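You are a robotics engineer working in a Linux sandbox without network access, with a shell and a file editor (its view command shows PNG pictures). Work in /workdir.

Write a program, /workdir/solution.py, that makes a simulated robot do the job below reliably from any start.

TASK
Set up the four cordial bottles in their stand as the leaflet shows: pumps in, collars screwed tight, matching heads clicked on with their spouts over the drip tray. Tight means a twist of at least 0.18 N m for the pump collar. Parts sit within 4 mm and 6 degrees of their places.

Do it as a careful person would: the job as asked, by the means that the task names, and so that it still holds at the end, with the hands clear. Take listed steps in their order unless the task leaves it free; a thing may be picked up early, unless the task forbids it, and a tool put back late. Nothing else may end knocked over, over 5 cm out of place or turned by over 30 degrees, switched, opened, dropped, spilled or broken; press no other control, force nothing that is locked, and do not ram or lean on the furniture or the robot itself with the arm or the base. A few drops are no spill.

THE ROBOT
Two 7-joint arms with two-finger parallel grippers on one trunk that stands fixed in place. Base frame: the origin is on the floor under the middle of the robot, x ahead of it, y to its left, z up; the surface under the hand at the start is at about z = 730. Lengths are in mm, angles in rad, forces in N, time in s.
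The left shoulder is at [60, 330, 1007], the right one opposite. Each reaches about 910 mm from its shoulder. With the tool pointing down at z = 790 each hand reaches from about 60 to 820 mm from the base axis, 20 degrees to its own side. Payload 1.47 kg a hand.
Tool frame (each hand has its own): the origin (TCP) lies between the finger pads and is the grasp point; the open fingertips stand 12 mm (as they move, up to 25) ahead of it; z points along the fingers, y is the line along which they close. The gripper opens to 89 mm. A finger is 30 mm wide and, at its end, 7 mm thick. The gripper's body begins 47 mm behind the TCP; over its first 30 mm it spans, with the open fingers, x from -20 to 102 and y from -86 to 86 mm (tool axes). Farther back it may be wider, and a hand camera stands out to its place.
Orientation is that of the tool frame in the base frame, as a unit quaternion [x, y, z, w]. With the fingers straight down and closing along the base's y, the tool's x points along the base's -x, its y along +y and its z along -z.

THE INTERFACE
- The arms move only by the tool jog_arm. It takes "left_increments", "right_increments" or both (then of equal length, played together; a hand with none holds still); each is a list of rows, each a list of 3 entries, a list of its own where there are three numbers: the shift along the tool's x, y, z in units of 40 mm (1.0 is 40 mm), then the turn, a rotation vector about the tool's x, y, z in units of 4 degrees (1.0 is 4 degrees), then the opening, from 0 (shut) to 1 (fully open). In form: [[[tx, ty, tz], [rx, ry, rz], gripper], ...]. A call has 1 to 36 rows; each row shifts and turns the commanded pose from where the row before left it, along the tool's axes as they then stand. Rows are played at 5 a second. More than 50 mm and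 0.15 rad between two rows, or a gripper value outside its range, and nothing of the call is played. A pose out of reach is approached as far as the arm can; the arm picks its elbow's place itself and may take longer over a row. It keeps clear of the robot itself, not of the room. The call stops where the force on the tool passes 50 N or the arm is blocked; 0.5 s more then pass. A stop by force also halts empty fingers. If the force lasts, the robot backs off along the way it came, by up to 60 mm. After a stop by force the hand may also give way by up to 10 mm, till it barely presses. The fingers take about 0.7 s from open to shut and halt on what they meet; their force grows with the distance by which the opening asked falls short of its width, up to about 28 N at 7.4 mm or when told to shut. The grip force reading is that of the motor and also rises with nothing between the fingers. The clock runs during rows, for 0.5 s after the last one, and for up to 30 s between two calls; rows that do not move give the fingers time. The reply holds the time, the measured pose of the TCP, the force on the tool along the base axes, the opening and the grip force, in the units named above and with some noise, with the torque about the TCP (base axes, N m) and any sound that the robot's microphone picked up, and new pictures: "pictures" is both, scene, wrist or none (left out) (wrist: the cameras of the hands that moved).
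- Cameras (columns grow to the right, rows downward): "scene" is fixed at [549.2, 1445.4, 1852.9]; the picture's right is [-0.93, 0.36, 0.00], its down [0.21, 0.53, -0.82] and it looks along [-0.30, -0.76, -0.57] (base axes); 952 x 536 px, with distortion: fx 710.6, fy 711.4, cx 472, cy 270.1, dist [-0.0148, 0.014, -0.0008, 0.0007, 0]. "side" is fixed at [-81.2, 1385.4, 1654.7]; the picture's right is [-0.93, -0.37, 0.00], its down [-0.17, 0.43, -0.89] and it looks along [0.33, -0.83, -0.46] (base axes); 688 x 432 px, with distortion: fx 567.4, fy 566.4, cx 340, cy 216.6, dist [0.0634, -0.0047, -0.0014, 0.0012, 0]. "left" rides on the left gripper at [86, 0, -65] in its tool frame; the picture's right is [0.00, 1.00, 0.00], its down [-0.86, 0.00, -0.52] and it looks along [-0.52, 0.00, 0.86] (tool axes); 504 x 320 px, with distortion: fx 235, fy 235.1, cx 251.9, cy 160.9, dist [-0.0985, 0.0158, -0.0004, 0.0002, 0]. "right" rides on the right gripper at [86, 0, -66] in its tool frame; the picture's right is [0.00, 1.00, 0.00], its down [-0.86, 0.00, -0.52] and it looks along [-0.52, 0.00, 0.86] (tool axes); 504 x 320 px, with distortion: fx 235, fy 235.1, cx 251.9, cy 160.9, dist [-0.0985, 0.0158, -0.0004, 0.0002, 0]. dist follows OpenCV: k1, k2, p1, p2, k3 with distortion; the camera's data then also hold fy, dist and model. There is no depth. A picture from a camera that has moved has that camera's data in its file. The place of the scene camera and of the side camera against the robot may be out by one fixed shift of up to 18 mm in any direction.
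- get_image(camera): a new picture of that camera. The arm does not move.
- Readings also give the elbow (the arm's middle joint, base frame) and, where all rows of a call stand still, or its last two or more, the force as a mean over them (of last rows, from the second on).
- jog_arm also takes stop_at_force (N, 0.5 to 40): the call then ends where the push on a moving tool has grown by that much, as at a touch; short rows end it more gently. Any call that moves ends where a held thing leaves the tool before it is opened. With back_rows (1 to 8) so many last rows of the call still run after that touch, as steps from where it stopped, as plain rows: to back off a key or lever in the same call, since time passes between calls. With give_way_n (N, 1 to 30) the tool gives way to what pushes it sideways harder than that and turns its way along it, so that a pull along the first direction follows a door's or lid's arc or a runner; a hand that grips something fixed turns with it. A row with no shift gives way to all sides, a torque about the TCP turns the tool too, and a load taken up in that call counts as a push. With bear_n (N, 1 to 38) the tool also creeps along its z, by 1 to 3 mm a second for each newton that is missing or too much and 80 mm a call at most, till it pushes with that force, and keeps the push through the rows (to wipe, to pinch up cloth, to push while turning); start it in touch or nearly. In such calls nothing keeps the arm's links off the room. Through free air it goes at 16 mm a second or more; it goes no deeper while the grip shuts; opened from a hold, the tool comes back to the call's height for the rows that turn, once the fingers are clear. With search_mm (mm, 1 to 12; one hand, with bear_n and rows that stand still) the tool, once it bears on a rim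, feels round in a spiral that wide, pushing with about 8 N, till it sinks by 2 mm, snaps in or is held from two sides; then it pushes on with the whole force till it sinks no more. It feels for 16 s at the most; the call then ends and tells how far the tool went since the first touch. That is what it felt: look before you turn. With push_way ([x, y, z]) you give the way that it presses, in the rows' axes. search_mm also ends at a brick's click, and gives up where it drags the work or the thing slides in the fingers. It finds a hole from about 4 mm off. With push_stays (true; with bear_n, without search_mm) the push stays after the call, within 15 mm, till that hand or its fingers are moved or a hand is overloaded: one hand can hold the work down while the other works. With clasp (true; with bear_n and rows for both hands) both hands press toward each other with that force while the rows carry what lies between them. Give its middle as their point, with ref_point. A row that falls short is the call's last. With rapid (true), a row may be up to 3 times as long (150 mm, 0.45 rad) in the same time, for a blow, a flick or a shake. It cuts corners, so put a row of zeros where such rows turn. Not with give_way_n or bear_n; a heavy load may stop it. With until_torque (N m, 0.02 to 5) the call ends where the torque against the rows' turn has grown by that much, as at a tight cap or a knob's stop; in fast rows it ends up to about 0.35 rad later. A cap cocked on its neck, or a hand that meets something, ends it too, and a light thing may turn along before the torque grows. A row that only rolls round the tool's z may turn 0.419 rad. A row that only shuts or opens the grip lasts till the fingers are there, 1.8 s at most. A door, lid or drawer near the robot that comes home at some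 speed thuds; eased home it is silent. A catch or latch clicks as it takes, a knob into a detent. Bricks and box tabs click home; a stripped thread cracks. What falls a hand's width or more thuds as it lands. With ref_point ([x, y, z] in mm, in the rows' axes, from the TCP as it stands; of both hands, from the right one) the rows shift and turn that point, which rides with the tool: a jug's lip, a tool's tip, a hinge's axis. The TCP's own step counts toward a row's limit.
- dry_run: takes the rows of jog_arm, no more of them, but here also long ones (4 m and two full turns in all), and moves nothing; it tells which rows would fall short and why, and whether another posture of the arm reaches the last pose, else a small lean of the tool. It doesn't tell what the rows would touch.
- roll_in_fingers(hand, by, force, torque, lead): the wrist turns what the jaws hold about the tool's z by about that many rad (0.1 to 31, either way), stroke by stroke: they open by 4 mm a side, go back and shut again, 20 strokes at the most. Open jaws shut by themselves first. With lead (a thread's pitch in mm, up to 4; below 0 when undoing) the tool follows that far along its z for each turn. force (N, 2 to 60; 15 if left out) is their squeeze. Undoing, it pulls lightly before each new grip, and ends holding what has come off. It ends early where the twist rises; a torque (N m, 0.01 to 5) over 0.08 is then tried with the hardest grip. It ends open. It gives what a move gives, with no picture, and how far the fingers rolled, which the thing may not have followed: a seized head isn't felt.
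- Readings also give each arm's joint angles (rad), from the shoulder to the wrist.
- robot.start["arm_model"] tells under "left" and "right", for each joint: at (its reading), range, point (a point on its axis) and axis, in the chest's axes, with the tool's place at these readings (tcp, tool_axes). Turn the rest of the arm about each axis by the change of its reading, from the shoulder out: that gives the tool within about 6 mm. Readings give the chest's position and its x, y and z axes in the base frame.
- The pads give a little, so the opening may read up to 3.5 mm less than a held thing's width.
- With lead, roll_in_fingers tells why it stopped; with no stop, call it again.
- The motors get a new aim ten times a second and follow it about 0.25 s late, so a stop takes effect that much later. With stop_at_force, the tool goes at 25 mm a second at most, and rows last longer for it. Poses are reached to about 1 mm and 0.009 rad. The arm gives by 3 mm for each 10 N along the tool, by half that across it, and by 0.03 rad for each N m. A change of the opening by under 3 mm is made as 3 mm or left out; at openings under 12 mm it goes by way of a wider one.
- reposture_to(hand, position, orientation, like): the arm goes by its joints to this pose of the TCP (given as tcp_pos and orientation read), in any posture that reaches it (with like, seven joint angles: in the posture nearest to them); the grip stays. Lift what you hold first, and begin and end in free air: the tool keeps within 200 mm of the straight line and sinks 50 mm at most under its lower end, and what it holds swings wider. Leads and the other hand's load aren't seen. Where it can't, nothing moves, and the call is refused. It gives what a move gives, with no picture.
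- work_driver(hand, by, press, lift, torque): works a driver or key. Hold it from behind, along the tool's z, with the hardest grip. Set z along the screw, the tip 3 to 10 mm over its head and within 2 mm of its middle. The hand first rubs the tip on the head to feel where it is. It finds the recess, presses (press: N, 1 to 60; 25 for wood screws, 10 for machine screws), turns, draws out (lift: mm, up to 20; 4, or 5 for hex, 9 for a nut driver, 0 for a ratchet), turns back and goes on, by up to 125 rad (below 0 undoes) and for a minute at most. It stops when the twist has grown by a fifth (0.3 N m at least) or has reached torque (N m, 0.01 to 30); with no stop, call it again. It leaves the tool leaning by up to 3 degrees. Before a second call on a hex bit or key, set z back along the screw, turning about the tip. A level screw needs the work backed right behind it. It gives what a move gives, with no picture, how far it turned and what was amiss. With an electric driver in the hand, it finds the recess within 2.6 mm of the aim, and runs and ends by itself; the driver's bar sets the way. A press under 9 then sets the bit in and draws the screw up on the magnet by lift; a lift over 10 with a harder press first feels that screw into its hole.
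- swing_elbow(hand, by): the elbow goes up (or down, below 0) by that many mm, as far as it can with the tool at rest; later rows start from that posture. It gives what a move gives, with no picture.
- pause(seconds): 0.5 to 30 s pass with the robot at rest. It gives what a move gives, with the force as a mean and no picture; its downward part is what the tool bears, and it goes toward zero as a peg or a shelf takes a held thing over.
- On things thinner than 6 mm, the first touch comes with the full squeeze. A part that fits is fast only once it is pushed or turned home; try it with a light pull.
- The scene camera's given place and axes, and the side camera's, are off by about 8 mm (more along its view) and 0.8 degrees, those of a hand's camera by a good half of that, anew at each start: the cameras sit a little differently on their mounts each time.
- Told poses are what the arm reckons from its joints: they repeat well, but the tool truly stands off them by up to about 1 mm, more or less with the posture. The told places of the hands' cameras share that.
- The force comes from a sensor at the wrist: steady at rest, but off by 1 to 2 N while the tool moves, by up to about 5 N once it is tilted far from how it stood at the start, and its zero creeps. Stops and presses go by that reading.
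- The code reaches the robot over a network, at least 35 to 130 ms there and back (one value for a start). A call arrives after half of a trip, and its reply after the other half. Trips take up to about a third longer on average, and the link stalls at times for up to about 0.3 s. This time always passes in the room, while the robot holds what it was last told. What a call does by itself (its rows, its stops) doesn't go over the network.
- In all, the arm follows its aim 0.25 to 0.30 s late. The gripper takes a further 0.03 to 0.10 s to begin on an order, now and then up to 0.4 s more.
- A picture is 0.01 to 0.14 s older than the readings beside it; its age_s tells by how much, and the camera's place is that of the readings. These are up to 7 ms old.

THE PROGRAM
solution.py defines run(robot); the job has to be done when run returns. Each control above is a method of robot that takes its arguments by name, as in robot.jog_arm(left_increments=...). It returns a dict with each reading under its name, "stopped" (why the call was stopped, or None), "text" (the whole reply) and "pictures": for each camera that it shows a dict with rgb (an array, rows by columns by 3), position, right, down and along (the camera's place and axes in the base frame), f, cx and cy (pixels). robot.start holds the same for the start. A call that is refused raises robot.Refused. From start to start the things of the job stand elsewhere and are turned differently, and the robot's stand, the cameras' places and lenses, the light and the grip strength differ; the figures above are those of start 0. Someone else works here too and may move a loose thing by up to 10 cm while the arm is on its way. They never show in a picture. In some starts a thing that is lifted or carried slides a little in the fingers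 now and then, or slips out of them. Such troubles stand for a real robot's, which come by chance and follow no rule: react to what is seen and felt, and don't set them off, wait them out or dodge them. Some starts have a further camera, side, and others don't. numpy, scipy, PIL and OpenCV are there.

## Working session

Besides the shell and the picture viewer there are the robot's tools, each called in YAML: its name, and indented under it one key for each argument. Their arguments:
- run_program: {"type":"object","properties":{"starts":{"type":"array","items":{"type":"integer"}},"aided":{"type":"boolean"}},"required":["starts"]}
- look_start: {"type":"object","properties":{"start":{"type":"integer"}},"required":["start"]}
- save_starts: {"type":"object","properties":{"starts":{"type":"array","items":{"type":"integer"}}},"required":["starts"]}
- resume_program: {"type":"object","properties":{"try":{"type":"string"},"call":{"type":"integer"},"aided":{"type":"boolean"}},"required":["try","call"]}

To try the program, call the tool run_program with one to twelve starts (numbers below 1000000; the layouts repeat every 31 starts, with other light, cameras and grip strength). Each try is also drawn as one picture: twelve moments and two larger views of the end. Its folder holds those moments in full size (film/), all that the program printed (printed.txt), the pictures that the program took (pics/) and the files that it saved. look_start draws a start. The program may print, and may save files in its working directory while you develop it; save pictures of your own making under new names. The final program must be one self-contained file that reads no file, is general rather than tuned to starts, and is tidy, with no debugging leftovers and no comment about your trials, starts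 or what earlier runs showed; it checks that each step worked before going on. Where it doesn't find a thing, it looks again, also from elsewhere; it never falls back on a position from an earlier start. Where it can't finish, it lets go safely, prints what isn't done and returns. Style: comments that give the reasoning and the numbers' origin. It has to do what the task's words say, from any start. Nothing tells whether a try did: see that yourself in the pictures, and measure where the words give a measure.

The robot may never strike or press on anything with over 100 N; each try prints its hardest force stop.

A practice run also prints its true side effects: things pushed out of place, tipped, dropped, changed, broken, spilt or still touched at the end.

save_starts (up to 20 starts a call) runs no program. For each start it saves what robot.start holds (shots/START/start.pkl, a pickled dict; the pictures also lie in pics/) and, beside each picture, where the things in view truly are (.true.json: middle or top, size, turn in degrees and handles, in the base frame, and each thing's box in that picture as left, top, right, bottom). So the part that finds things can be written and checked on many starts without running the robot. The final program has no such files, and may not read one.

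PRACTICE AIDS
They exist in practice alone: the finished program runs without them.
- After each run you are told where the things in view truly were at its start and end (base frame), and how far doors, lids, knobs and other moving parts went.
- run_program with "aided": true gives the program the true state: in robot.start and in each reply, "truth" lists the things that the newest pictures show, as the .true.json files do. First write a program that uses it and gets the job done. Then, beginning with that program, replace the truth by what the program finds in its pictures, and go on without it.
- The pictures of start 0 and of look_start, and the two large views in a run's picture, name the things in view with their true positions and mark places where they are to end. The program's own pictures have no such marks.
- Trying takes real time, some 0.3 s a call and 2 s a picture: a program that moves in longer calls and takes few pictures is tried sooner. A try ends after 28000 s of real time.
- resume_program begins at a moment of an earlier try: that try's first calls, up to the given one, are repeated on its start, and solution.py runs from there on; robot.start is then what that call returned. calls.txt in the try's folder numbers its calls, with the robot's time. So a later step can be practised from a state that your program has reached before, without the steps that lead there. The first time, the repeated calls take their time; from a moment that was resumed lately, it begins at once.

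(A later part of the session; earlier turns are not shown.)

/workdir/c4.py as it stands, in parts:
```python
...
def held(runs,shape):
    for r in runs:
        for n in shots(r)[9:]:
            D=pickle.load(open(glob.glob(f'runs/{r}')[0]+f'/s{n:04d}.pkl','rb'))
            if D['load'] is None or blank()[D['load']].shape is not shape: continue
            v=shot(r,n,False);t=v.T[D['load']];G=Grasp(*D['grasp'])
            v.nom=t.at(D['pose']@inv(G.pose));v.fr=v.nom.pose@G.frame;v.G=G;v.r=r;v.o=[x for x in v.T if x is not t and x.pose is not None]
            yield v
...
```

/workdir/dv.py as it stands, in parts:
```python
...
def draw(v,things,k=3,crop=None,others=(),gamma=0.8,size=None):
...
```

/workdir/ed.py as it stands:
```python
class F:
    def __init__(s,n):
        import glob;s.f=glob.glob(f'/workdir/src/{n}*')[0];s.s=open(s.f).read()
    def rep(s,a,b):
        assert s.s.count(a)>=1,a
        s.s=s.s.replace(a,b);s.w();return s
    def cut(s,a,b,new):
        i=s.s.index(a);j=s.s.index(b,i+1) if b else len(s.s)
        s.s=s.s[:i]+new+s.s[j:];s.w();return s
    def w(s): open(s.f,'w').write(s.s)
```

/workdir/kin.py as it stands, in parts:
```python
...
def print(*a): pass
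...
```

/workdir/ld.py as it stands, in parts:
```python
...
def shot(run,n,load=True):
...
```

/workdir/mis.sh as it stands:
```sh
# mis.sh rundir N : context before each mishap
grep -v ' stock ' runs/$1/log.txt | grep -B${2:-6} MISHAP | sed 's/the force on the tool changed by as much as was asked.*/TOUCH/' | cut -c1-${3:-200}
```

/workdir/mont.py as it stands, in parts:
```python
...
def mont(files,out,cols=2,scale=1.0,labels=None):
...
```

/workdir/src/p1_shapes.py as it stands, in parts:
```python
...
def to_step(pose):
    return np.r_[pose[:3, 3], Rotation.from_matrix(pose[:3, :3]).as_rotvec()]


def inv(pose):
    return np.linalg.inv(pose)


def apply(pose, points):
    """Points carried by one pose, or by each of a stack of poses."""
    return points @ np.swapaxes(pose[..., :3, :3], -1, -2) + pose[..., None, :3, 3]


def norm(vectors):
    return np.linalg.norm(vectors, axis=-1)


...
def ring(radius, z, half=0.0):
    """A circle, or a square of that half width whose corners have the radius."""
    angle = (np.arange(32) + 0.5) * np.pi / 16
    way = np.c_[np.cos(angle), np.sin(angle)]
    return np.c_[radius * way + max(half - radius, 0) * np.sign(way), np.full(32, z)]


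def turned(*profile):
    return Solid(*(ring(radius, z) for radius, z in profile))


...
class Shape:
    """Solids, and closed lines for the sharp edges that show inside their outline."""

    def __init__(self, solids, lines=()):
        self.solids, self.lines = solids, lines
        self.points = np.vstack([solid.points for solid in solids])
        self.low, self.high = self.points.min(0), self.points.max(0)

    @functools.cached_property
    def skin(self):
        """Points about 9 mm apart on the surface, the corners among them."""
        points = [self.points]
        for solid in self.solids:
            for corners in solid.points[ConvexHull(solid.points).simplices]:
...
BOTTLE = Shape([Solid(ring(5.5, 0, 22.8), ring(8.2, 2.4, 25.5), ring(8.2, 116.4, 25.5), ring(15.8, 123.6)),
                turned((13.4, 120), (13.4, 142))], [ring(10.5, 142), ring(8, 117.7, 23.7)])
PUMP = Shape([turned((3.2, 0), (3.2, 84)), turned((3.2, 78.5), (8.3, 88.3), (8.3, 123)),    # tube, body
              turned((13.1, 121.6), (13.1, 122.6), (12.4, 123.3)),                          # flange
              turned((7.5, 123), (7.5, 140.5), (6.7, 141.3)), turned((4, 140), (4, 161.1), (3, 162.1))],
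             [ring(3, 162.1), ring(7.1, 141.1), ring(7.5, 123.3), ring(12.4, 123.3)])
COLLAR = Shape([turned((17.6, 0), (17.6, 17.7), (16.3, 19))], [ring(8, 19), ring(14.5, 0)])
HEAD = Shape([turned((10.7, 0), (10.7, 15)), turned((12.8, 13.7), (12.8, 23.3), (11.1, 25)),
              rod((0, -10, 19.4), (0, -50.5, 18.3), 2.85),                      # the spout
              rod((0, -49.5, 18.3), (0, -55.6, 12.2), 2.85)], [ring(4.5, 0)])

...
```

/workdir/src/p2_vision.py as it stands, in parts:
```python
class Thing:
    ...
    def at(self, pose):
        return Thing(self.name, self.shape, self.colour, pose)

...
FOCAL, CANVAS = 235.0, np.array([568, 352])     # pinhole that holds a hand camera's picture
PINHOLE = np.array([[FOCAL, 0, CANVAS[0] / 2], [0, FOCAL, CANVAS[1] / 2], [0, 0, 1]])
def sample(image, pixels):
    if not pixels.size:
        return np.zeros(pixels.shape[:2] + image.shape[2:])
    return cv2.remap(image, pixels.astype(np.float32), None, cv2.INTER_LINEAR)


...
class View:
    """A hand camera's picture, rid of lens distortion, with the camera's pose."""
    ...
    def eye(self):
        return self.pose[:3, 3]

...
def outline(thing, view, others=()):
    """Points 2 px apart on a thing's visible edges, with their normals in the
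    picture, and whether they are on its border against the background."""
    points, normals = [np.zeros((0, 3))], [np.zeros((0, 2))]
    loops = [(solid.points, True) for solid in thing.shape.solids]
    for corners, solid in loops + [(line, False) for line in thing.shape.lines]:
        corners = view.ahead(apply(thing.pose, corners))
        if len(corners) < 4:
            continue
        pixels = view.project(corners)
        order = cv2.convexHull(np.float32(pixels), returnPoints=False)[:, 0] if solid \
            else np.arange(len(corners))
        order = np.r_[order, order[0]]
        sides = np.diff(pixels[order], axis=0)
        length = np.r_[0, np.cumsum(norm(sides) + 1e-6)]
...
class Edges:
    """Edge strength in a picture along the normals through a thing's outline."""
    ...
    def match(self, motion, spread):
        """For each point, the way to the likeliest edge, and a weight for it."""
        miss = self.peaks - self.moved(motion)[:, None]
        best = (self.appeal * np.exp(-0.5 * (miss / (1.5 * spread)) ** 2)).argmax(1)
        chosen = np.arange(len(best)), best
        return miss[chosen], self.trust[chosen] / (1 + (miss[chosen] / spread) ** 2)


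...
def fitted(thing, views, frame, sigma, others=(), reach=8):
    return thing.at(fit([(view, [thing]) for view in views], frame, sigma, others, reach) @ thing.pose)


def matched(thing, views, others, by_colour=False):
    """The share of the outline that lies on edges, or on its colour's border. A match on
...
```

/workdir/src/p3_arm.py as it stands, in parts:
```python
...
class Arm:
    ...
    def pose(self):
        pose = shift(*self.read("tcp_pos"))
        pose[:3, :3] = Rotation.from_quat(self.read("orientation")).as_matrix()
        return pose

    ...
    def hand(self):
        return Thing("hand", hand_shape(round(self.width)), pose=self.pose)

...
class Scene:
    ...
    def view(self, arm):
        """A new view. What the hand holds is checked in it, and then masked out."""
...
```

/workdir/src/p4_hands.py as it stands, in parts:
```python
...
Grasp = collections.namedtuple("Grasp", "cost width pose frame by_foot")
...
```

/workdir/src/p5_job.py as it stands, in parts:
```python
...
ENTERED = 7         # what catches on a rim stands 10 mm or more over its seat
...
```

```bash
cd /workdir && awk '/INSTALL teal head/{f=1} f' runs/016_start79/log.txt | cut -c1-170 | sed 's/the force on the tool changed by as much as was asked.*/TOUCH/' | sed -n 71,150p | sed -E 's/agr \[[^]]*\]//' | grep -vE "F \[[^]]* [0-9]\.[0-9]?\]" | head -50; grep -A12 SLIDE runs/016_start79/log.txt | tail -3 | cut -c1-200;  grep -B1 -A2 "'stop_at_force': 20" runs/016_start7[29]/log.txt | cut -c1-200
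```

```text
[439 968s]      . l jog_  (712.6 97.8 965.1 y104.4 t8.5) w 25.6 F [-2.1  0.8 11.7] T [-0.06  0.08 -0.03] 
[440 969s]      . l jog_  (712.7 97.8 965.1 y104.4 t8.5) w 25.6 F [-2.2  1.  13. ] T [-0.08  0.12 -0.04] 
[441 970s]      . l jog_  (711.8 97.5 965.1 y104.4 t8.6) w 25.6 F [-1.2  1.2 14.8] T [-0.1   0.08 -0.03] 
[442 971s]      . l jog_  (712.2 97.5 965.1 y104.4 t8.6) w 25.6 F [-2.4  1.1 16.2] T [-0.05  0.12 -0.04] 
[443 971s]      . l jog_  (712.2 97.6 965.1 y104.4 t8.8) w 25.6 F [-2.6  1.  17.8] T [-0.11  0.15 -0.05] 
[444 972s]      . l jog_  (712.2 97.6 965.1 y104.4 t8.8) w 25.6 F [-3.   1.1 18.7] T [-0.1   0.15 -0.05] 
[445 973s]      . l jog_  (712.6 98.0 965.3 y104.3 t9.0) w 25.6 F [-3.6  1.6 20.9] T [-0.13  0.17 -0.06] 
[446 974s]      . l jog_  (712.5 97.8 965.3 y104.3 t8.9) w 25.6 F [-3.6  2.2 21.6] T [-0.1   0.14 -0.05] 
[447 974s]      . l jog_  (712.2 97.8 965.2 y104.3 t8.8) w 25.6 F [-2.5  1.7 18. ] T [-0.09  0.1  -0.04] 
[448 975s]      . l jog_  (712.4 98.0 965.2 y104.4 t8.5) w 25.6 F [-1.1  0.5 11.7] T [-0.11  0.05 -0.04] 
[450 977s]      . l jog_  (712.2 98.0 965.3 y104.4 t8.2) w 25.6 F [ 0.1 -0.1  4. ] T [-0.07 -0.02 -0.02] 
[452 978s]   hold#198 teal head change [-0.0 -0.0 0.0 | 0.0 -0.0 -0.0] vs nominal [0.9 -0.0 1.3 | 0.0 6.7 -0.6] agr 0.58 ERR [ 0.6 -0.9 -0.4] tilt 2
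[453 980s]      . l jog_  (711.0 97.1 987.0 y104.5 t8.0) w 25.6 F [ 0.4  0.2 -0.5] T [-0.04  0.05 -0.03] 
[454 982s]      . l jog_  (712.9 98.7 974.7 y105.0 t7.9) w 25.6 F [ 0.   0.2 -0.6] T [-0.01 -0.01 -0.01] 
[455 982s]      . l jog_  (712.9 98.6 975.0 y105.0 t7.9) w 25.6 F [ 0.1  0.2 -0.6] T [-0.01  0.01 -0.02] 
[455 982s]   hold#199 teal head change [-0.0 0.0 0.0 | 0.0 0.0 -0.0] vs nominal [0.9 -0.0 1.3 | 0.0 6.7 -0.6] agr 0.57 ERR [ 0.2 -0.1 -0.6] tilt 2
[455 982s]   refit#200 stand (605.2 95.3 728.1 y-165.8 t0.2) d [ 0.2  0.1 -0. ]  ERR [ 1.3 -0.8 -1.9
[455 982s]   refit#201 teal bottle (713.6 93.5 743.9 y-164.3 t0.0) d [-0.1  0.1  0. ]  ERR [ 0.6 -1.5 -2.1] tilt 0
[455 982s]   refit#202 pump (711.7 101.4 763.9 y-164.4 t0.0) d [ 0.6 -1.   0. ]  ERR [-2.2  7.4 -2.1] tilt 0
[455 982s]   refit#203 collar (713.4 94.6 871.9 y150.1 t0.0) d [-0.   0.1 -0. ]  ERR [ 0.5 -0.4 -1.6] tilt 0
[456 984s]      . l jog_ {'stop_at_force': 6} (712.6 96.3 967.3 y105.0 t8.2) w 25.6 F [-0.3 -0.4 -0.4] T [ 0.01 -0.03 -0.03] 
[457 985s]      . l jog_ {'stop_at_force': 6} (712.8 97.0 965.0 y104.9 t8.4) w 25.6 F [ 0.4  0.2 -0.5] T [-0.02  0.03 -0.03] stopped in row 2 (left hand): the force on th
[457 985s]   down: left 13.5 lateral [ 0.1 -0.6] F [ 0.7  0.6 -0.1]
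[464 991s]      . l jog_  (712.8 97.4 964.8 y104.7 t9.0) w 25.6 F [-0.5  0.  12.3] T [-0.11  0.05 -0.04] 
[465 992s]      . l jog_  (713.0 97.3 964.8 y104.7 t9.0) w 25.6 F [-1.4  0.6 13. ] T [-0.08  0.05 -0.04] 
[466 992s]      . l jog_  (712.9 97.4 964.8 y104.7 t9.1) w 25.6 F [-1.7  0.3 14.8] T [-0.06  0.06 -0.03] 
[467 993s]      . l jog_  (712.9 97.3 964.8 y104.7 t9.3) w 25.6 F [-1.6  0.3 15.3] T [-0.12  0.08 -0.03] 
[468 994s]      . l jog_  (713.0 97.3 964.8 y104.8 t9.2) w 25.6 F [-2.6  0.7 17.7] T [-0.09  0.1  -0.04] 
[469 995s]      . l jog_  (712.7 97.5 964.7 y104.6 t9.4) w 25.6 F [-0.8  0.3 18.2] T [-0.15  0.06 -0.03] 
[470 995s]      . l jog_  (712.8 97.5 964.6 y104.6 t9.4) w 25.6 F [-1.7  0.6 20.1] T [-0.16  0.09 -0.04] 
[471 996s]      . l jog_  (713.0 98.9 963.3 y104.8 t9.3) w 25.6 F [-3.4  2.1 20. ] T [-0.12  0.1  -0.04] 
[472 997s]      . l jog_  (713.3 99.9 961.9 y104.8 t9.2) w 25.2 F [-4.4  4.2 20.6] T [-0.05  0.03 -0.04] 
[473 998s]      . l jog_  (712.7 99.0 956.3 y104.7 t9.0) w 25.2 F [-1.4  3.4 16.2] T [-0.1   0.01 -0.02] 
[474 998s]      . l jog_  (713.6 98.0 956.0 y104.7 t9.2) w 25.2 F [-2.2  3.5 17. ] T [-0.11  0.03 -0.02] 
[475 999s]      . l jog_  (712.8 98.4 952.9 y104.9 t9.1) w 25.2 F [-0.7  3.2 15.7] T [-0.12 -0.01 -0.02] 
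[476 1000s]      . l jog_  (712.7 98.2 950.8 y105.0 t9.0) w 25.2 F [-0.3  4.3 15. ] T [-0.07  0.02 -0.01] 
[477 1001s]      . l jog_  (713.0 98.1 950.8 y104.8 t9.0) w 25.2 F [-1.6  4.9 17. ] T [-0.1   0.06 -0.01] 
[478 1002s]      . l jog_  (712.8 98.1 950.7 y104.6 t9.2) w 25.2 F [-0.5  5.  17.4] T [-0.11  0.03 -0.03] 
[479 1002s]      . l jog_  (713.1 97.9 950.6 y104.6 t9.1) w 25.2 F [-2.7  6.1 19.9] T [-0.07  0.04 -0.04] 
[480 1003s]      . l jog_  (713.0 98.5 949.8 y104.6 t9.2) w 25.2 F [-2.1  5.9 20.3] T [-0.08  0.06 -0.04] 
[481 1004s]      . l jog_  (713.1 98.3 949.8 y104.7 t9.1) w 25.2 F [-3.   7.2 21.9] T [-0.07  0.09 -0.05] 
[482 1005s]      . l jog_  (713.3 97.7 949.9 y104.6 t9.2) w 25.2 F [-4.   7.3 24.4] T [-0.02  0.13 -0.04] 
[483 1006s]      . l jog_  (712.9 98.1 949.4 y104.7 t9.2) w 25.2 F [-2.3  7.7 25. ] T [-0.01  0.09 -0.03] 
[484 1006s]      . l jog_  (713.2 97.8 946.6 y104.7 t9.1) w 25.2 F [-2.5  7.7 23.6] T [-0.01  0.04 -0.04] heard: snap
[485 1007s]      . l jog_  (713.0 98.2 946.3 y104.7 t8.8) w 25.2 F [-1.   7.3 18.6] T [-0.01  0.05 -0.02] 
[486 1008s]      . l jog_  (712.4 98.3 946.7 y104.9 t8.6) w 25.2 F [ 0.8  6.6 12.4] T [0.04 0.01 0.02] 
[490 1012s]      . l jog_  (712.8 96.9 947.0 y104.7 t7.9) w 41.2 F [ 0.1  0.  -0.5] T [ 0.    0.   -0.02] 
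[491 1013s]      . l jog_  (711.5 94.0 980.9 y104.7 t8.3) w 41.2 F [-0.1  0.1 -0.7] T [-0.03 -0.02 -0.02] 
[492 1014s]      . l jog_  (711.8 94.5 980.9 y104.8 t8.3) w 41.2 F [ 0.2  0.2 -0.8] T [-0.04  0.01 -0.02] 
[492 1014s]   confirm#204 teal head (712.5 102.2 910.7 y-165.5 t0.1) d [0.3 5.  0.1]  ERR [-2.1 10.  13.3] tilt 63
[35 101s]      . l jog_ {'stop_at_force': 6} (642.5 47.2 793.1 y96.3 t0.5) w 32.4 F [ 0.  -0.2  0.1] T [ 0.03 -0.01  0.  ] 
[36 102s]      . l jog_  (643.6 46.5 794.8 y96.3 t0.4) w 16.0 F [ 2.  -1.8  0.7] T [-0.08 -0.07  0.03] 
[37 104s]      . l jog_ {'stop_at_force': 20} (612.4 65.6 792.8 y115.7 t0.1) w 16.0 F [-0.5  1.2  0.1] T [-0.02 -0.01 -0.35] 
runs/016_start72/log.txt-[36 100s]      . l jog_  (669.5 38.1 793.4 y-173.7 t0.2) w 16.0 F [-0.3  1.  -0.1] T [-0.01  0.14 -0.08] 
runs/016_start72/log.txt:[37 101s]      . l jog_ {'stop_at_force': 20} (657.9 52.3 793.4 y-173.7 t0.5) w 16.0 F [ 0.5 -2.8 -0.1] T [-0.1   0.16  0.  ] 
runs/016_start72/log.txt-[38 102s]      . l jog_  (658.3 54.7 793.2 y-173.7 t0.1) w 31.6 F [ 0.4  0.  -0.2] T [0.   0.04 0.  ] 
runs/016_start72/log.txt-[39 103s]      . l jog_  (658.0 54.8 829.4 y-173.7 t0.1) w 31.6 F [ 0.1  0.  -0.2] T [0.   0.02 0.  ] 
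--
runs/016_start79/log.txt-[36 102s]      . l jog_  (643.6 46.5 794.8 y96.3 t0.4) w 16.0 F [ 2.  -1.8  0.7] T [-0.08 -0.07  0.03] 
runs/016_start79/log.txt:[37 104s]      . l jog_ {'stop_at_force': 20} (612.4 65.6 792.8 y115.7 t0.1) w 16.0 F [-0.5  1.2  0.1] T [-0.02 -0.01 -0.35] 
runs/016_start79/log.txt-[38 105s]      . l jog_  (612.5 65.4 794.1 y116.2 t0.1) w 31.6 F [ 0.2 -0.1  0. ] T [0.02 0.02 0.01] 
runs/016_start79/log.txt-[39 106s]      . l jog_  (612.5 65.4 830.0 y116.2 t0.1) w 31.6 F [ 0.1 -0.1 -0.1] T [0.   0.   0.01] 
```

```bash
cd /workdir
for d in runs/01[3-6]_*; do [ -f $d/log.txt ] && { echo -n "$d: "; grep -E "refit#[0-9]+ stand| roll " $d/log.txt | sed -E 's/.*stand \(.* y([-0-9.]+) t.*/\1/; s/.*fingers rolled: ([0-9.]+).*/R\1/' | awk '/^R/{printf "%s [%s] ",p,$0} !/^R/{p=$0} END{print p}'; }; done
echo; grep -E "down:|MISHAP|INSTALL .*head" runs/016_start76/log.txt | tail -14 | cut -c1-150
awk '/INSTALL red head/{f=1} f' runs/016_start76/log.txt | grep -v ']      \.' | sed -E 's/agr \[[^]]{20,}\]//' | cut -c1-170 | head -32
```

```text
runs/013_start19: -88.3 [R12.671] -88.3 [R12.549] -88.3
runs/013_start2: -177.3 [R12.619] -176.6
runs/013_start5: -93.5
runs/013_start9: -87.3 [R12.549] -87.3
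runs/015_start2: 
runs/016_start63: -15.6 [R12.828] -15.6
runs/016_start69: 171.9 [R12.619] 171.7 [R12.723] 171.8 [R12.776] 172.0 [R12.497] 167.1
runs/016_start70: -97.4 [R12.497] -97.8 [R12.776] -97.8
runs/016_start72: -83.6 [R12.793] -83.6
runs/016_start75: -87.5 [R12.601] -87.6 [R12.846] -87.9
runs/016_start76: 15.1 [R12.776] 14.9 [R12.444] 14.4 [R12.881] 14.3 [R12.689] 14.3
runs/016_start79: -154.1 [R12.444] -159.3 [R12.881] -161.7 [R12.566] -162.1 [R12.706] -166.5
runs/016_start84: -169.5 [R12.566] -169.2 [R12.566] -169.5 [R12.566] -169.5

[183 331s]   down: left 1.4 lateral [0.4 0.3] F [0.  0.  0.8]
[204 366s]   down: left 0.1 lateral [0.5 0.4] F [-0.2 -0.1  0.6]
[227 412s]   down: left -0.0 lateral [ 0.1 -0.1] F [-0.3 -0.7  0.6]
[261 528s]   down: left 2.0 lateral [0.3 0.3] F [0.1 0.  0.3]
[281 622s] MISHAP the collar is not where it was
[327 715s]   down: left 0.9 lateral [ 0.4 -0.7] F [ 0.2 -0.5  0. ]
[361 831s]   down: left 1.6 lateral [0.7 1.3] F [ 0.2 -0.4  0.5]
[375 906s] INSTALL yellow head -> yellow cpu 122
[396 942s]   down: left 9.1 lateral [ 0.6 -0.7] F [0.1 0.4 0.4]
[422 965s] INSTALL red head -> red cpu 127
[442 1003s]   down: left 11.4 lateral [0.3 0.4] F [ 0.2 -0.2  0.5]
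[462 1022s]   down: left 11.7 lateral [0.3 0.2] F [-0.2 -0.1  0.9]
[481 1039s]   down: left 11.4 lateral [0.7 0.7] F [-0.2 -0.2  0.4]
[496 1052s] MISHAP the red head does not go into its seat
[422 965s] INSTALL red head -> red cpu 127
[423 974s] TAKE red head right cost 15.8 grasp 14.0 foot 0 tool (547.6 -273.4 774.6 y138.5 t30.0) way [-0.37  0.33  0.87]
[427 979s]   refit#192 red head (550.4 -275.3 736.0 y-172.3 t0.0) d [-0.6  1.4  0. ] agr [0.47] ERR [ 0.4 -1.   0.5] tilt 0
[429 982s]   refit#193 red head (550.2 -274.6 736.0 y-172.5 t0.0) d [-0.1  0.7  0. ] agr [0.57] ERR [ 0.3 -0.3  0.5] tilt 0
[433 987s]   hold#194 red head change [0.9 -0.0 -2.9 | -0.4 -14.3 -2.9] vs nominal [1.2 -0.0 -3.1 | -0.4 -14.3 -2.9] agr 0.43 ERR [-0.6  1.8  1.6] tilt 0
[433 987s] PLACE right cost 0.6 grasp 14.0 foot 0 tool (513.1 58.6 957.6 y-32.1 t44.3) way [0. 0. 1.]
[437 996s]   hold#195 red head change [-0.3 0.0 1.8 | 0.0 0.0 0.3] vs nominal [0.5 0.0 -1.3 | -0.4 -14.3 -2.6] agr 0.41 ERR [-0.1 -0.8  4. ] tilt 0
[437 996s]   refit#196 stand (477.9 29.3 730.0 y14.3 t0.0) d [-1.7  1.4 -0. ]  ERR [-0.1  0.3 -0. ] tilt 0
[437 996s]   refit#197 red bottle (505.7 63.4 746.0 y-163.8 t0.0) d [-0.8 -1.1  0. ] agr [0.45] ERR [ 0.7 -0.6 -0. ] tilt 0
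[437 996s]   refit#198 pump (505.1 65.8 766.0 y-146.0 t0.0) d [ 0.4  1.4 -0. ] agr [0.36] ERR [-0.9  0.8  0. ] tilt 0
[437 996s]   refit#199 collar (505.5 64.8 874.0 y-136.3 t0.0) d [-0.1  0.3  0. ] agr [0.13] ERR [0.5 0.8 0.5] tilt 0
[440 1000s]   hold#200 red head change [0.4 -0.0 -0.0 | -0.0 0.0 -0.5] vs nominal [0.9 -0.0 -1.3 | -0.4 -14.3 -3.1] agr 0.41 ERR [ 0.9 -1.9  3.1] tilt 14
[440 1000s]   refit#201 stand (477.7 29.1 730.0 y14.4 t0.0) d [-0.3 -0.2  0. ]  ERR [-0.3  0.1 -0. ] tilt 0
[440 1000s]   refit#202 red bottle (505.3 63.3 746.0 y-163.1 t0.0) d [-0.4  0.1  0. ] agr [0.44] ERR [ 0.3 -0.7 -0. ] tilt 0
[440 1000s]   refit#203 pump (505.2 65.9 766.0 y-145.9 t0.0) d [ 0.1  0.2 -0. ] agr [0.35] ERR [-0.8  0.9  0. ] tilt 0
[440 1000s]   refit#204 collar (505.4 64.8 874.0 y-136.2 t0.0) d [-0.1  0.3  0. ] agr [0.13] ERR [0.4 0.8 0.5] tilt 0
[442 1003s]   down: left 11.4 lateral [0.3 0.4] F [ 0.2 -0.2  0.5]
[457 1015s]   hold#205 red head change [-0.1 -0.0 -0.0 | 0.0 0.0 0.1] vs nominal [0.8 -0.1 -1.3 | -0.4 -14.3 -3.0] agr 0.39 ERR [ 1.2 -2.   3.2] tilt 14
[460 1018s]   hold#206 red head change [0.0 0.0 -0.0 | 0.0 0.0 -0.2] vs nominal [0.8 -0.0 -1.3 | -0.4 -14.3 -3.2] agr 0.42 ERR [ 1.1 -2.3  3.3] tilt 14
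[460 1018s]   refit#207 stand (476.9 28.8 730.0 y14.4 t0.0) d [-0.7 -0.3  0. ]  ERR [-1.1 -0.2 -0. ] tilt 0
[460 1018s]   refit#208 red bottle (504.4 63.9 746.0 y-162.6 t0.0) d [0.  0.7 0. ] agr [0.3] ERR [-1.6 -0.1 -0. ] tilt 0
[460 1018s]   refit#209 pump (504.3 65.7 766.0 y-145.7 t0.0) d [0. 0. 0.] agr [0.] ERR [-1.7  0.7  0. ] tilt 0
[460 1018s]   refit#210 collar (504.2 64.5 874.0 y-136.1 t0.0) d [-0.4  0.3  0. ] agr [0.] ERR [-1.8  0.5  0.5] tilt 0
[462 1022s]   down: left 11.7 lateral [0.3 0.2] F [-0.2 -0.1  0.9]
[476 1033s]   hold#211 red head change [-0.0 -0.0 -0.0 | 0.0 0.0 0.3] vs nominal [0.7 -0.0 -1.3 | -0.4 -14.3 -2.9] agr 0.36 ERR [ 0.9 -2.   3.6] tilt 14
[479 1036s]   hold#212 red head change [0.0 0.0 -0.0 | 0.0 0.0 -0.2] vs nominal [0.8 -0.0 -1.3 | -0.4 -14.3 -3.1] agr 0.39 ERR [ 1.2 -1.9  2.6] tilt 14
[479 1036s]   refit#213 stand (477.3 28.8 730.0 y14.3 t0.0) d [ 0.3 -0.  -0. ]  ERR [-0.7 -0.2 -0. ] tilt 0
[479 1036s]   refit#214 red bottle (504.8 64.7 746.0 y-162.4 t0.0) d [0.1 0.8 0. ] agr [0.34] ERR [-1.2 -0.3 -0. ] tilt 0
[479 1036s]   refit#215 pump (504.5 65.8 766.0 y-145.8 t0.0) d [0. 0. 0.] agr [0.] ERR [-1.5 -0.2  0. ] tilt 0
[479 1036s]   refit#216 collar (504.9 64.3 874.0 y-136.1 t0.0) d [ 0. -0.  0.] agr [0.] ERR [-1.1 -0.7  0.5] tilt 0
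[481 1039s]   down: left 11.4 lateral [0.7 0.7] F [-0.2 -0.2  0.4]
[495 1051s]   hold#217 red head change [0.0 -0.0 -0.0 | 0.0 0.0 0.2] vs nominal [0.8 -0.0 -1.3 | -0.4 -14.3 -2.9] agr 0.32 ERR [ 1.1 -1.1  3.4] tilt 14
```

```bash
cd /workdir && bash mis.sh 016_start75 4 220 | head -6; echo; grep -v ' stock ' runs/016_start69/log.txt | awk '/INSTALL teal bottle/{f=1} f; /MISHAP/{if(f)exit}' | sed 's/the force on the tool changed by as much as was asked.*/TOUCH/' | cut -c1-200 | grep -E "hold|refit|down|search|TAKE|PLACE|MISHAP|SET_"
```

```text
[124 223s]   refit#36 pump (600.3 -85.3 744.0 y90.0 t0.0) d [-0.1  0.1 -0. ] agr [0.58] ERR [0.3 1.7 0. ] tilt 0
[125 225s]      . l jog_ {'stop_at_force': 6} (597.7 -83.5 900.2 y150.0 t14.9) w 31.2 F [0.  0.  0.2] T [0.01 0.02 0.01] 
[126 226s]      . l jog_  (597.7 -83.5 900.3 y150.0 t15.4) w 14.4 F [ 0.1 -0.2  0.1] T [0.03 0.   0.01] 
[127 228s]      . l jog_  (597.2 -84.5 1036.2 y150.0 t15.4) w 0.0 F [ 0.3  0.1 -0.1] T [-0.02  0.03  0.02] heard: thud | stopped in row 7 (left hand): the held thing left the tool; the commanded pose is now the measured 
[127 228s] MISHAP lifting the pump failed
--

[28 58s] TAKE teal bottle left cost 0.3 grasp 0.0 foot 0 tool (629.3 554.8 841.9 y-116.6 t0.0) way [0. 0. 1.]
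[31 94s]   refit#1 teal bottle (628.1 554.9 736.0 y-26.7 t0.0) d [-1.1  0.1 -0. ] agr [0.27] ERR [-0.9 -0.1  0. ] tilt 0
[33 97s]   refit#2 teal bottle (627.9 554.4 736.0 y-26.4 t0.0) d [-0.2 -0.5  0. ] agr [0.26] ERR [-1.1 -0.6  0. ] tilt 0
[37 103s]   hold#3 teal bottle change [-1.2 -0.0 0.0 | -0.0 -0.0 1.4] vs nominal [-1.1 -0.0 0.1 | 0.0 0.0 1.4] agr 0.21 ERR [ 0.9 -0.2  0.1] tilt 0
[37 103s] PLACE left cost 0.0 grasp 0.0 foot 0 tool (685.1 166.6 851.8 y171.2 t0.0) way [0. 0. 1.]
[41 110s]   hold#4 teal bottle change [-0.2 0.1 14.3 | -0.0 -0.0 -0.5] vs nominal [-1.3 0.0 14.4 | 0.0 0.0 0.9] agr 0.31 ERR [ 0.1  0.  19.2] tilt 0
[41 110s]   refit#5 stand (586.5 207.3 730.0 y172.5 t0.0) d [1.  0.2 0. ] agr [0.64] ERR [ 0.5 -0.7 -0. ] tilt 0
[44 115s]   hold#6 teal bottle change [0.8 -0.1 0.0 | -0.0 0.0 0.3] vs nominal [-0.5 -0.0 14.4 | 0.0 0.0 1.2] agr 0.17 ERR [-0.1  0.5 18.8] tilt 0
[44 115s]   refit#7 stand (586.5 207.5 730.0 y172.6 t0.0) d [-0.1  0.1  0. ] agr [0.66] ERR [ 0.5 -0.5 -0. ] tilt 0
[46 118s]   down: left 19.4 lateral [0.2 0.1] F [0.4 0.5 0.7]
[48 137s]      . l jog_ {'bear_n': 8, 'search_mm': 5} (680.5 167.3 856.8 y171.1 t0.9) w 52.0 F [ 0.8 -6.2  8.4] T [-0.16 -0.04 -0.03] the left tool went since the first touch: [-6.1, 0.6, 0.0]
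[52 141s]   hold#8 teal bottle change [0.5 -0.1 0.0 | -0.0 0.0 0.6] vs nominal [0.0 -0.1 14.4 | 0.0 0.0 1.8] agr 0.18 ERR [-0.6 -0.7 18.5] tilt 1
[52 141s]   refit#9 stand (581.2 214.0 730.0 y171.5 t0.0) d [-5.3  6.5 -0. ] agr [0.6] ERR [ 0.2 -0.  -0. ] tilt 0
[54 144s]   down: left 55.0 lateral [ 3.6 -2.8] F [-0.7  0.3  1.6]
[56 164s]      . l jog_ {'bear_n': 8, 'search_mm': 5} (679.1 166.9 856.1 y169.9 t0.9) w 52.0 F [ 2.9 -5.5  8.6] T [-0.07  0.01 -0.08] the left tool went since the first touch: [-6.1, -1.6, -0.9]
[61 169s]   hold#10 teal bottle change [0.2 -0.0 0.0 | 0.0 0.0 -0.1] vs nominal [0.3 -0.1 14.4 | 0.0 0.0 1.7] agr 0.18 ERR [-1.4 -0.1 18.3] tilt 1
[61 169s]   refit#11 stand (578.7 214.0 730.0 y170.4 t0.0) d [-2.5 -0.  -0. ] agr [0.58] ERR [ 0.7 -0.  -0. ] tilt 0
[63 173s]   down: left 19.0 lateral [1.6 0.8] F [-1.2  0.   2. ]
[65 192s]      . l jog_ {'bear_n': 8, 'search_mm': 5} (679.4 175.9 856.0 y169.7 t0.3) w 52.0 F [-5.3 -4.6  8.7] T [-0.21  0.11  0.23] the left tool went since the first touch: [-0.8, 6.0, -0.3]
[67 194s] MISHAP the teal bottle does not go into its seat
```

```bash
cd /workdir && python3 - <<'E'
import sys;sys.argv=['x']
from ld import *
ims=[];lab=[]
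for r,n in [('016_start76',433),('016_start76',440),('016_start69',37),('016_start69',41),('016_start69',44),('016_start69',33)]:
    v=shot(r,n,False)
    if v.D['load'] is not None:
        t=v.T[v.D['load']];G=Grasp(*v.D['grasp']);nom=t.at(v.D['pose']@inv(G.pose))
    else: t=nom=v.T[3]
    o=[x for x in v.T if x is not t and x.pose is not None]
    ims.append(draw(v,[nom],crop=nom,others=o,size=480));lab.append('%s %d %.2f'%(r,n,matched(nom,[v],o)))
mont(ims,'v/a.png',3,1,lab)
E
```

```text
(no output)
```

View /workdir/v/a.png

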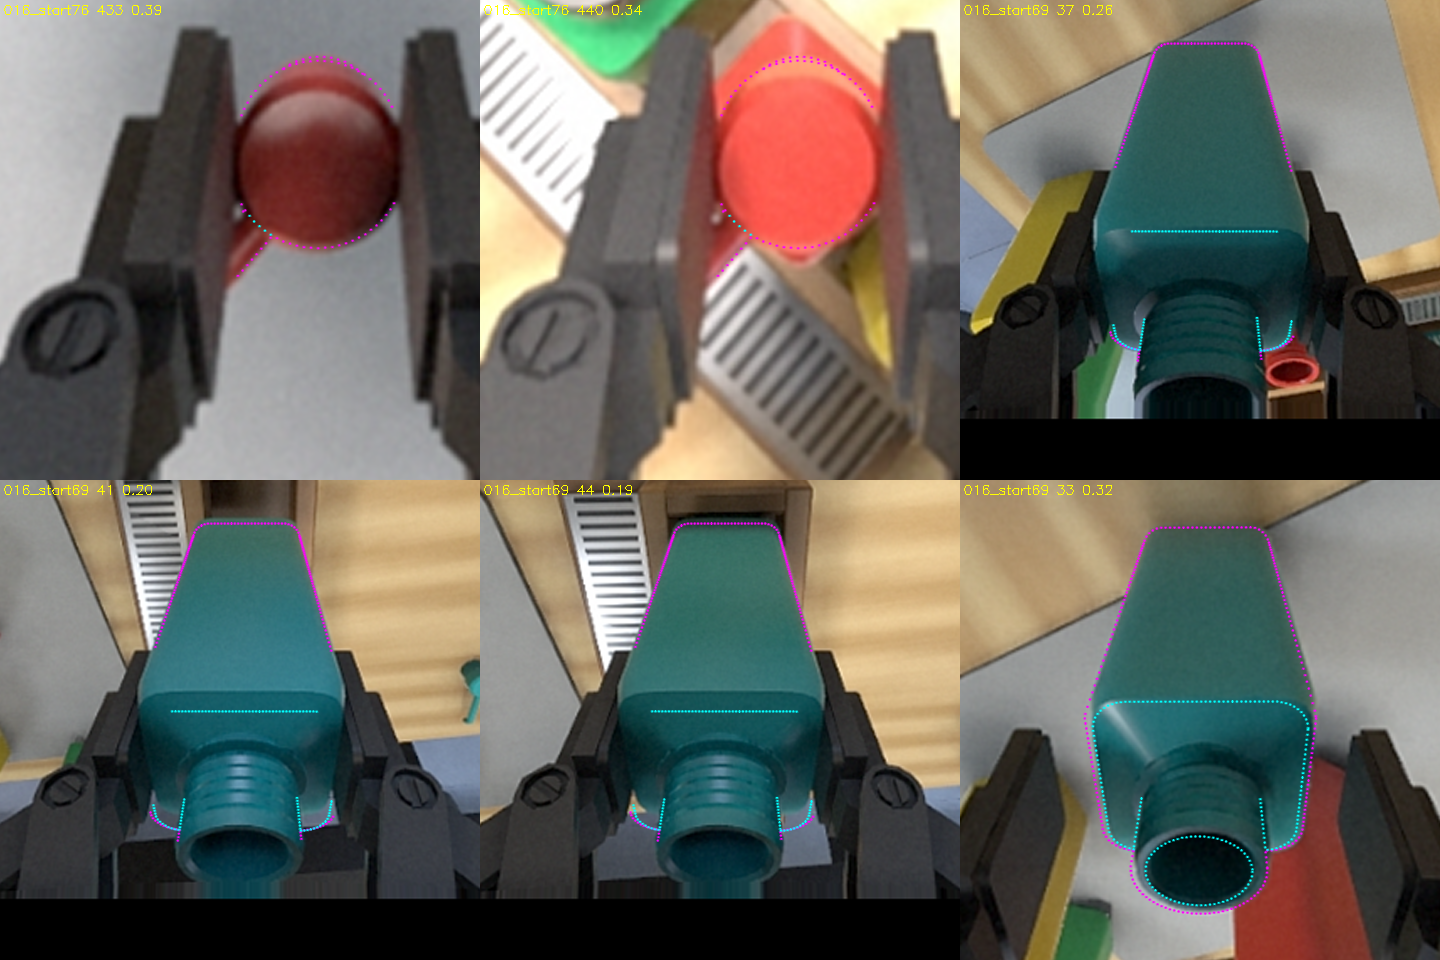

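```bash
cd /workdir
cat > t13.py <<'E'
from ld import *
import c4
R=[d.split('/')[-1] for d in sorted(glob.glob('runs/01[3-6]_*')) if glob.glob(d+'/s0*.pkl')]
def true_of(v,t):
    nm={BOTTLE:'cordial bottle',PUMP:'pump',COLLAR:'pump collar',HEAD:'pump head'}[t.shape]
    c=apply(t.pose,np.array([(0,-22.5*(t.shape is HEAD),t.shape.high[2]/2)]))[0]
    T=[x for x in v.D['truth'] or [] if x['name']==nm]
    if not T: return None
    x=min(T,key=lambda x:norm(c-x['centre']))
    return (x['centre']-c,x['tilt']) if norm(x['centre']-c)<30 else None
if __name__=='__main__':
    H=list(c4.held(R,HEAD));print(len(H))
    # also loose heads in close views
    S=np.zeros((13,11))
    rs=np.arange(10,13.1,.25);zs=np.arange(20.5,25.6,.5)
    H=[v for v in H if not (v.r=='016_start79' and 420<v.n<495)]
    for i,r in enumerate(rs):
        for j,z in enumerate(zs):
            for v in H[::2]:
                sh=Shape([turned((5,10),(5,12))],[ring(r,z)])
                e=Edges(Thing('',sh,'edge',v.nom.pose),v,(),2)
                if len(e.points):
                    k=abs(norm(apply(inv(v.nom.pose),e.points)[:,:2])-r)<.5
                    S[i,j]+=e.match(np.eye(4),.8)[1][k].mean()/len(H[::2])
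    print(zs);print(np.c_[rs,S].round(2))
    mont([draw(v,[v.nom],crop=v.nom,others=v.o,size=240) for v in H[::2][:18]],'v/a.png',6,1)
E
python3 t13.py
```

```text
39
[20.5 21.  21.5 22.  22.5 23.  23.5 24.  24.5 25.  25.5]
[[10.    0.16  0.15  0.14  0.14  0.14  0.15  0.17  0.19  0.18  0.18  0.21]
 [10.25  0.17  0.15  0.14  0.15  0.15  0.17  0.19  0.23  0.24  0.26  0.26]
 [10.5   0.18  0.16  0.15  0.15  0.16  0.18  0.21  0.26  0.31  0.36  0.33]
 [10.75  0.19  0.17  0.16  0.15  0.16  0.17  0.21  0.27  0.37  0.43  0.41]
 [11.    0.19  0.18  0.16  0.14  0.13  0.16  0.19  0.26  0.38  0.44  0.46]
 [11.25  0.17  0.17  0.16  0.14  0.13  0.14  0.18  0.25  0.36  0.42  0.45]
 [11.5   0.17  0.18  0.18  0.16  0.15  0.15  0.19  0.28  0.34  0.39  0.39]
 [11.75  0.18  0.2   0.21  0.2   0.19  0.19  0.23  0.3   0.32  0.33  0.31]
 [12.    0.2   0.22  0.24  0.25  0.24  0.24  0.28  0.31  0.3   0.27  0.25]
 [12.25  0.23  0.25  0.29  0.3   0.31  0.32  0.34  0.32  0.3   0.25  0.23]
 [12.5   0.23  0.26  0.29  0.33  0.35  0.4   0.4   0.36  0.32  0.25  0.22]
 [12.75  0.21  0.24  0.27  0.31  0.37  0.44  0.45  0.41  0.34  0.26  0.21]
 [13.    0.2   0.22  0.23  0.29  0.38  0.46  0.47  0.42  0.33  0.25  0.22]]
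```

View /workdir/v/a.png

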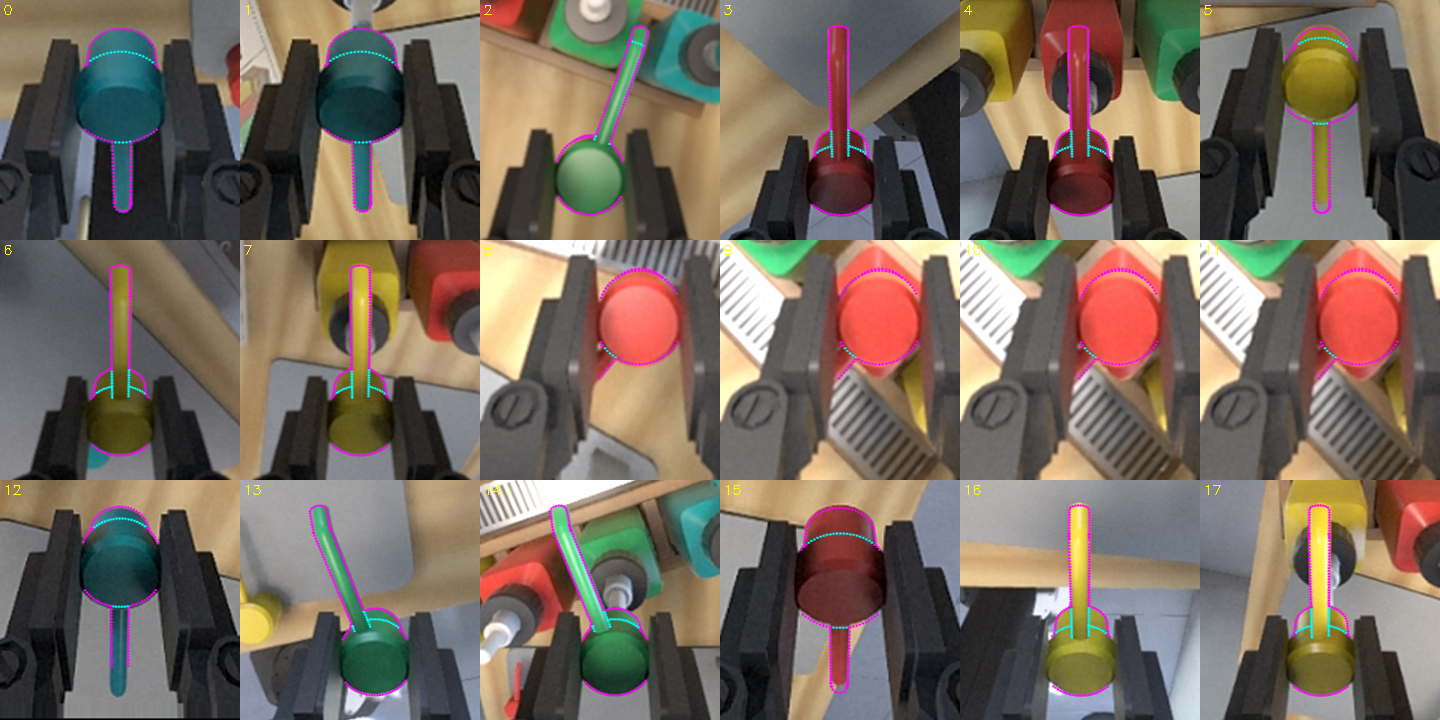

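```bash
cd /workdir && cp -r src src_bak_016 && python3 - <<'E'
from ed import F
F('p1').rep('''    """Solids, and closed lines for the sharp edges that show inside their outline."""

    def __init__(self, solids, lines=()):
        self.solids, self.lines = solids, lines
''','''    """Solids, closed lines for the sharp edges that show inside their outline, and
    finer lines that only show in the hand."""

    def __init__(self, solids, lines=(), fine=()):
        self.solids, self.lines, self.fine = solids, lines, fine
''').rep('''[ring(8, 19), ring(14.5, 0)])''','''[ring(8, 19), ring(14.5, 0)], [ring(16.5, 18.8)])''').rep(
'''2.85)], [ring(4.5, 0)])''','''2.85)],
             [ring(4.5, 0)], [ring(11.1, 25), ring(12.8, 23.3)])''')
F('p2').rep('''    loops = [(solid.points, True) for solid in thing.shape.solids]
    for corners, solid in loops + [(line, False) for line in thing.shape.lines]:
''','''    lines = [*thing.shape.lines, *(thing.shape.fine if norm(thing.middle - view.eye) < 135 else ())]
    for corners, solid in [(solid.points, True) for solid in thing.shape.solids] + [(line, False) for line in lines]:
''')
E
cat > t14.py <<'E'
from t13 import *
def reshot(v,rows):
    D=v.D;w=View(D['P'],v.pose,[],D['gain'])
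    lens=np.array([[D['P']["f"], 0, D['P']["cx"]],[0, D['P'].get("fy"), D['P']["cy"]], [0, 0, 1]])
    src=cv2.initUndistortRectifyMap(lens, np.array(D['P']["dist"]),None, PINHOLE, CANVAS, cv2.CV_32FC2)[0]
    w.clear=cv2.erode(sample(np.ones((320-rows,504),np.uint8),src),np.ones((5,5),np.uint8));return w
if __name__=='__main__':
  for sh,nm in((BOTTLE,'bottle'),(PUMP,'pump'),(COLLAR,'collar'),(HEAD,'head')):
    A=[];ims=[]
    for k,v in enumerate(c4.held(R,sh)):
        tr=true_of(v,v.nom)
        if k%3 or tr is None or norm(tr[0])>3: continue
        w=reshot(v,0);o=v.o+[v.hand]
        a=fitted(v.nom,[v],v.fr,(1,.2,1,0,0,.02),v.o,4);b=fitted(v.nom,[w],v.fr,(1,.2,1,0,0,.02),o,4)
        A.append([matched(a,[v],v.o),matched(b,[w],o),norm(v.nom.middle-v.eye),*to_step(inv(v.fr)@b.pose@v.G.frame)[[0,2]]])
        if sh is BOTTLE and len(A)%4==0: ims.append(draw(w,[b],crop=b,others=o,size=360))
    print(nm,len(A));print(np.percentile(A,[0,10,50,90,100],axis=0).round(2).T)
    if ims: mont(ims[:8],'v/a.png',4,1)
E
python3 t14.py
```

```text
bottle 57
[[  0.24   0.35   0.51   0.63   0.72]
 [  0.     0.     0.38   0.51   0.59]
 [120.38 124.27 133.83 140.53 140.95]
 [ -2.16  -0.96  -0.11   0.23   1.3 ]
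 [ -1.21  -0.     0.56   1.4    1.59]]
pump 47
[[  0.48   0.51   0.57   0.61   0.66]
 [  0.     0.     0.     0.58   0.61]
 [151.47 157.91 170.18 183.48 189.81]
 [ -1.46  -0.58  -0.     0.16   0.86]
 [ -0.7   -0.32   0.     0.89   1.32]]
collar 25
[[  0.39   0.48   0.54   0.61   0.68]
 [  0.     0.     0.45   0.55   0.64]
 [108.05 117.25 126.24 131.08 138.15]
 [ -1.66  -1.17  -0.03   0.     0.16]
 [ -0.18  -0.02   0.     1.68   2.7 ]]
head 10
[[  0.34   0.37   0.5    0.63   0.64]
 [  0.     0.     0.21   0.63   0.64]
 [116.97 117.41 134.54 144.86 147.25]
 [ -0.38  -0.04   0.     0.28   0.39]
 [ -0.42  -0.04   0.     1.05   1.09]]
```

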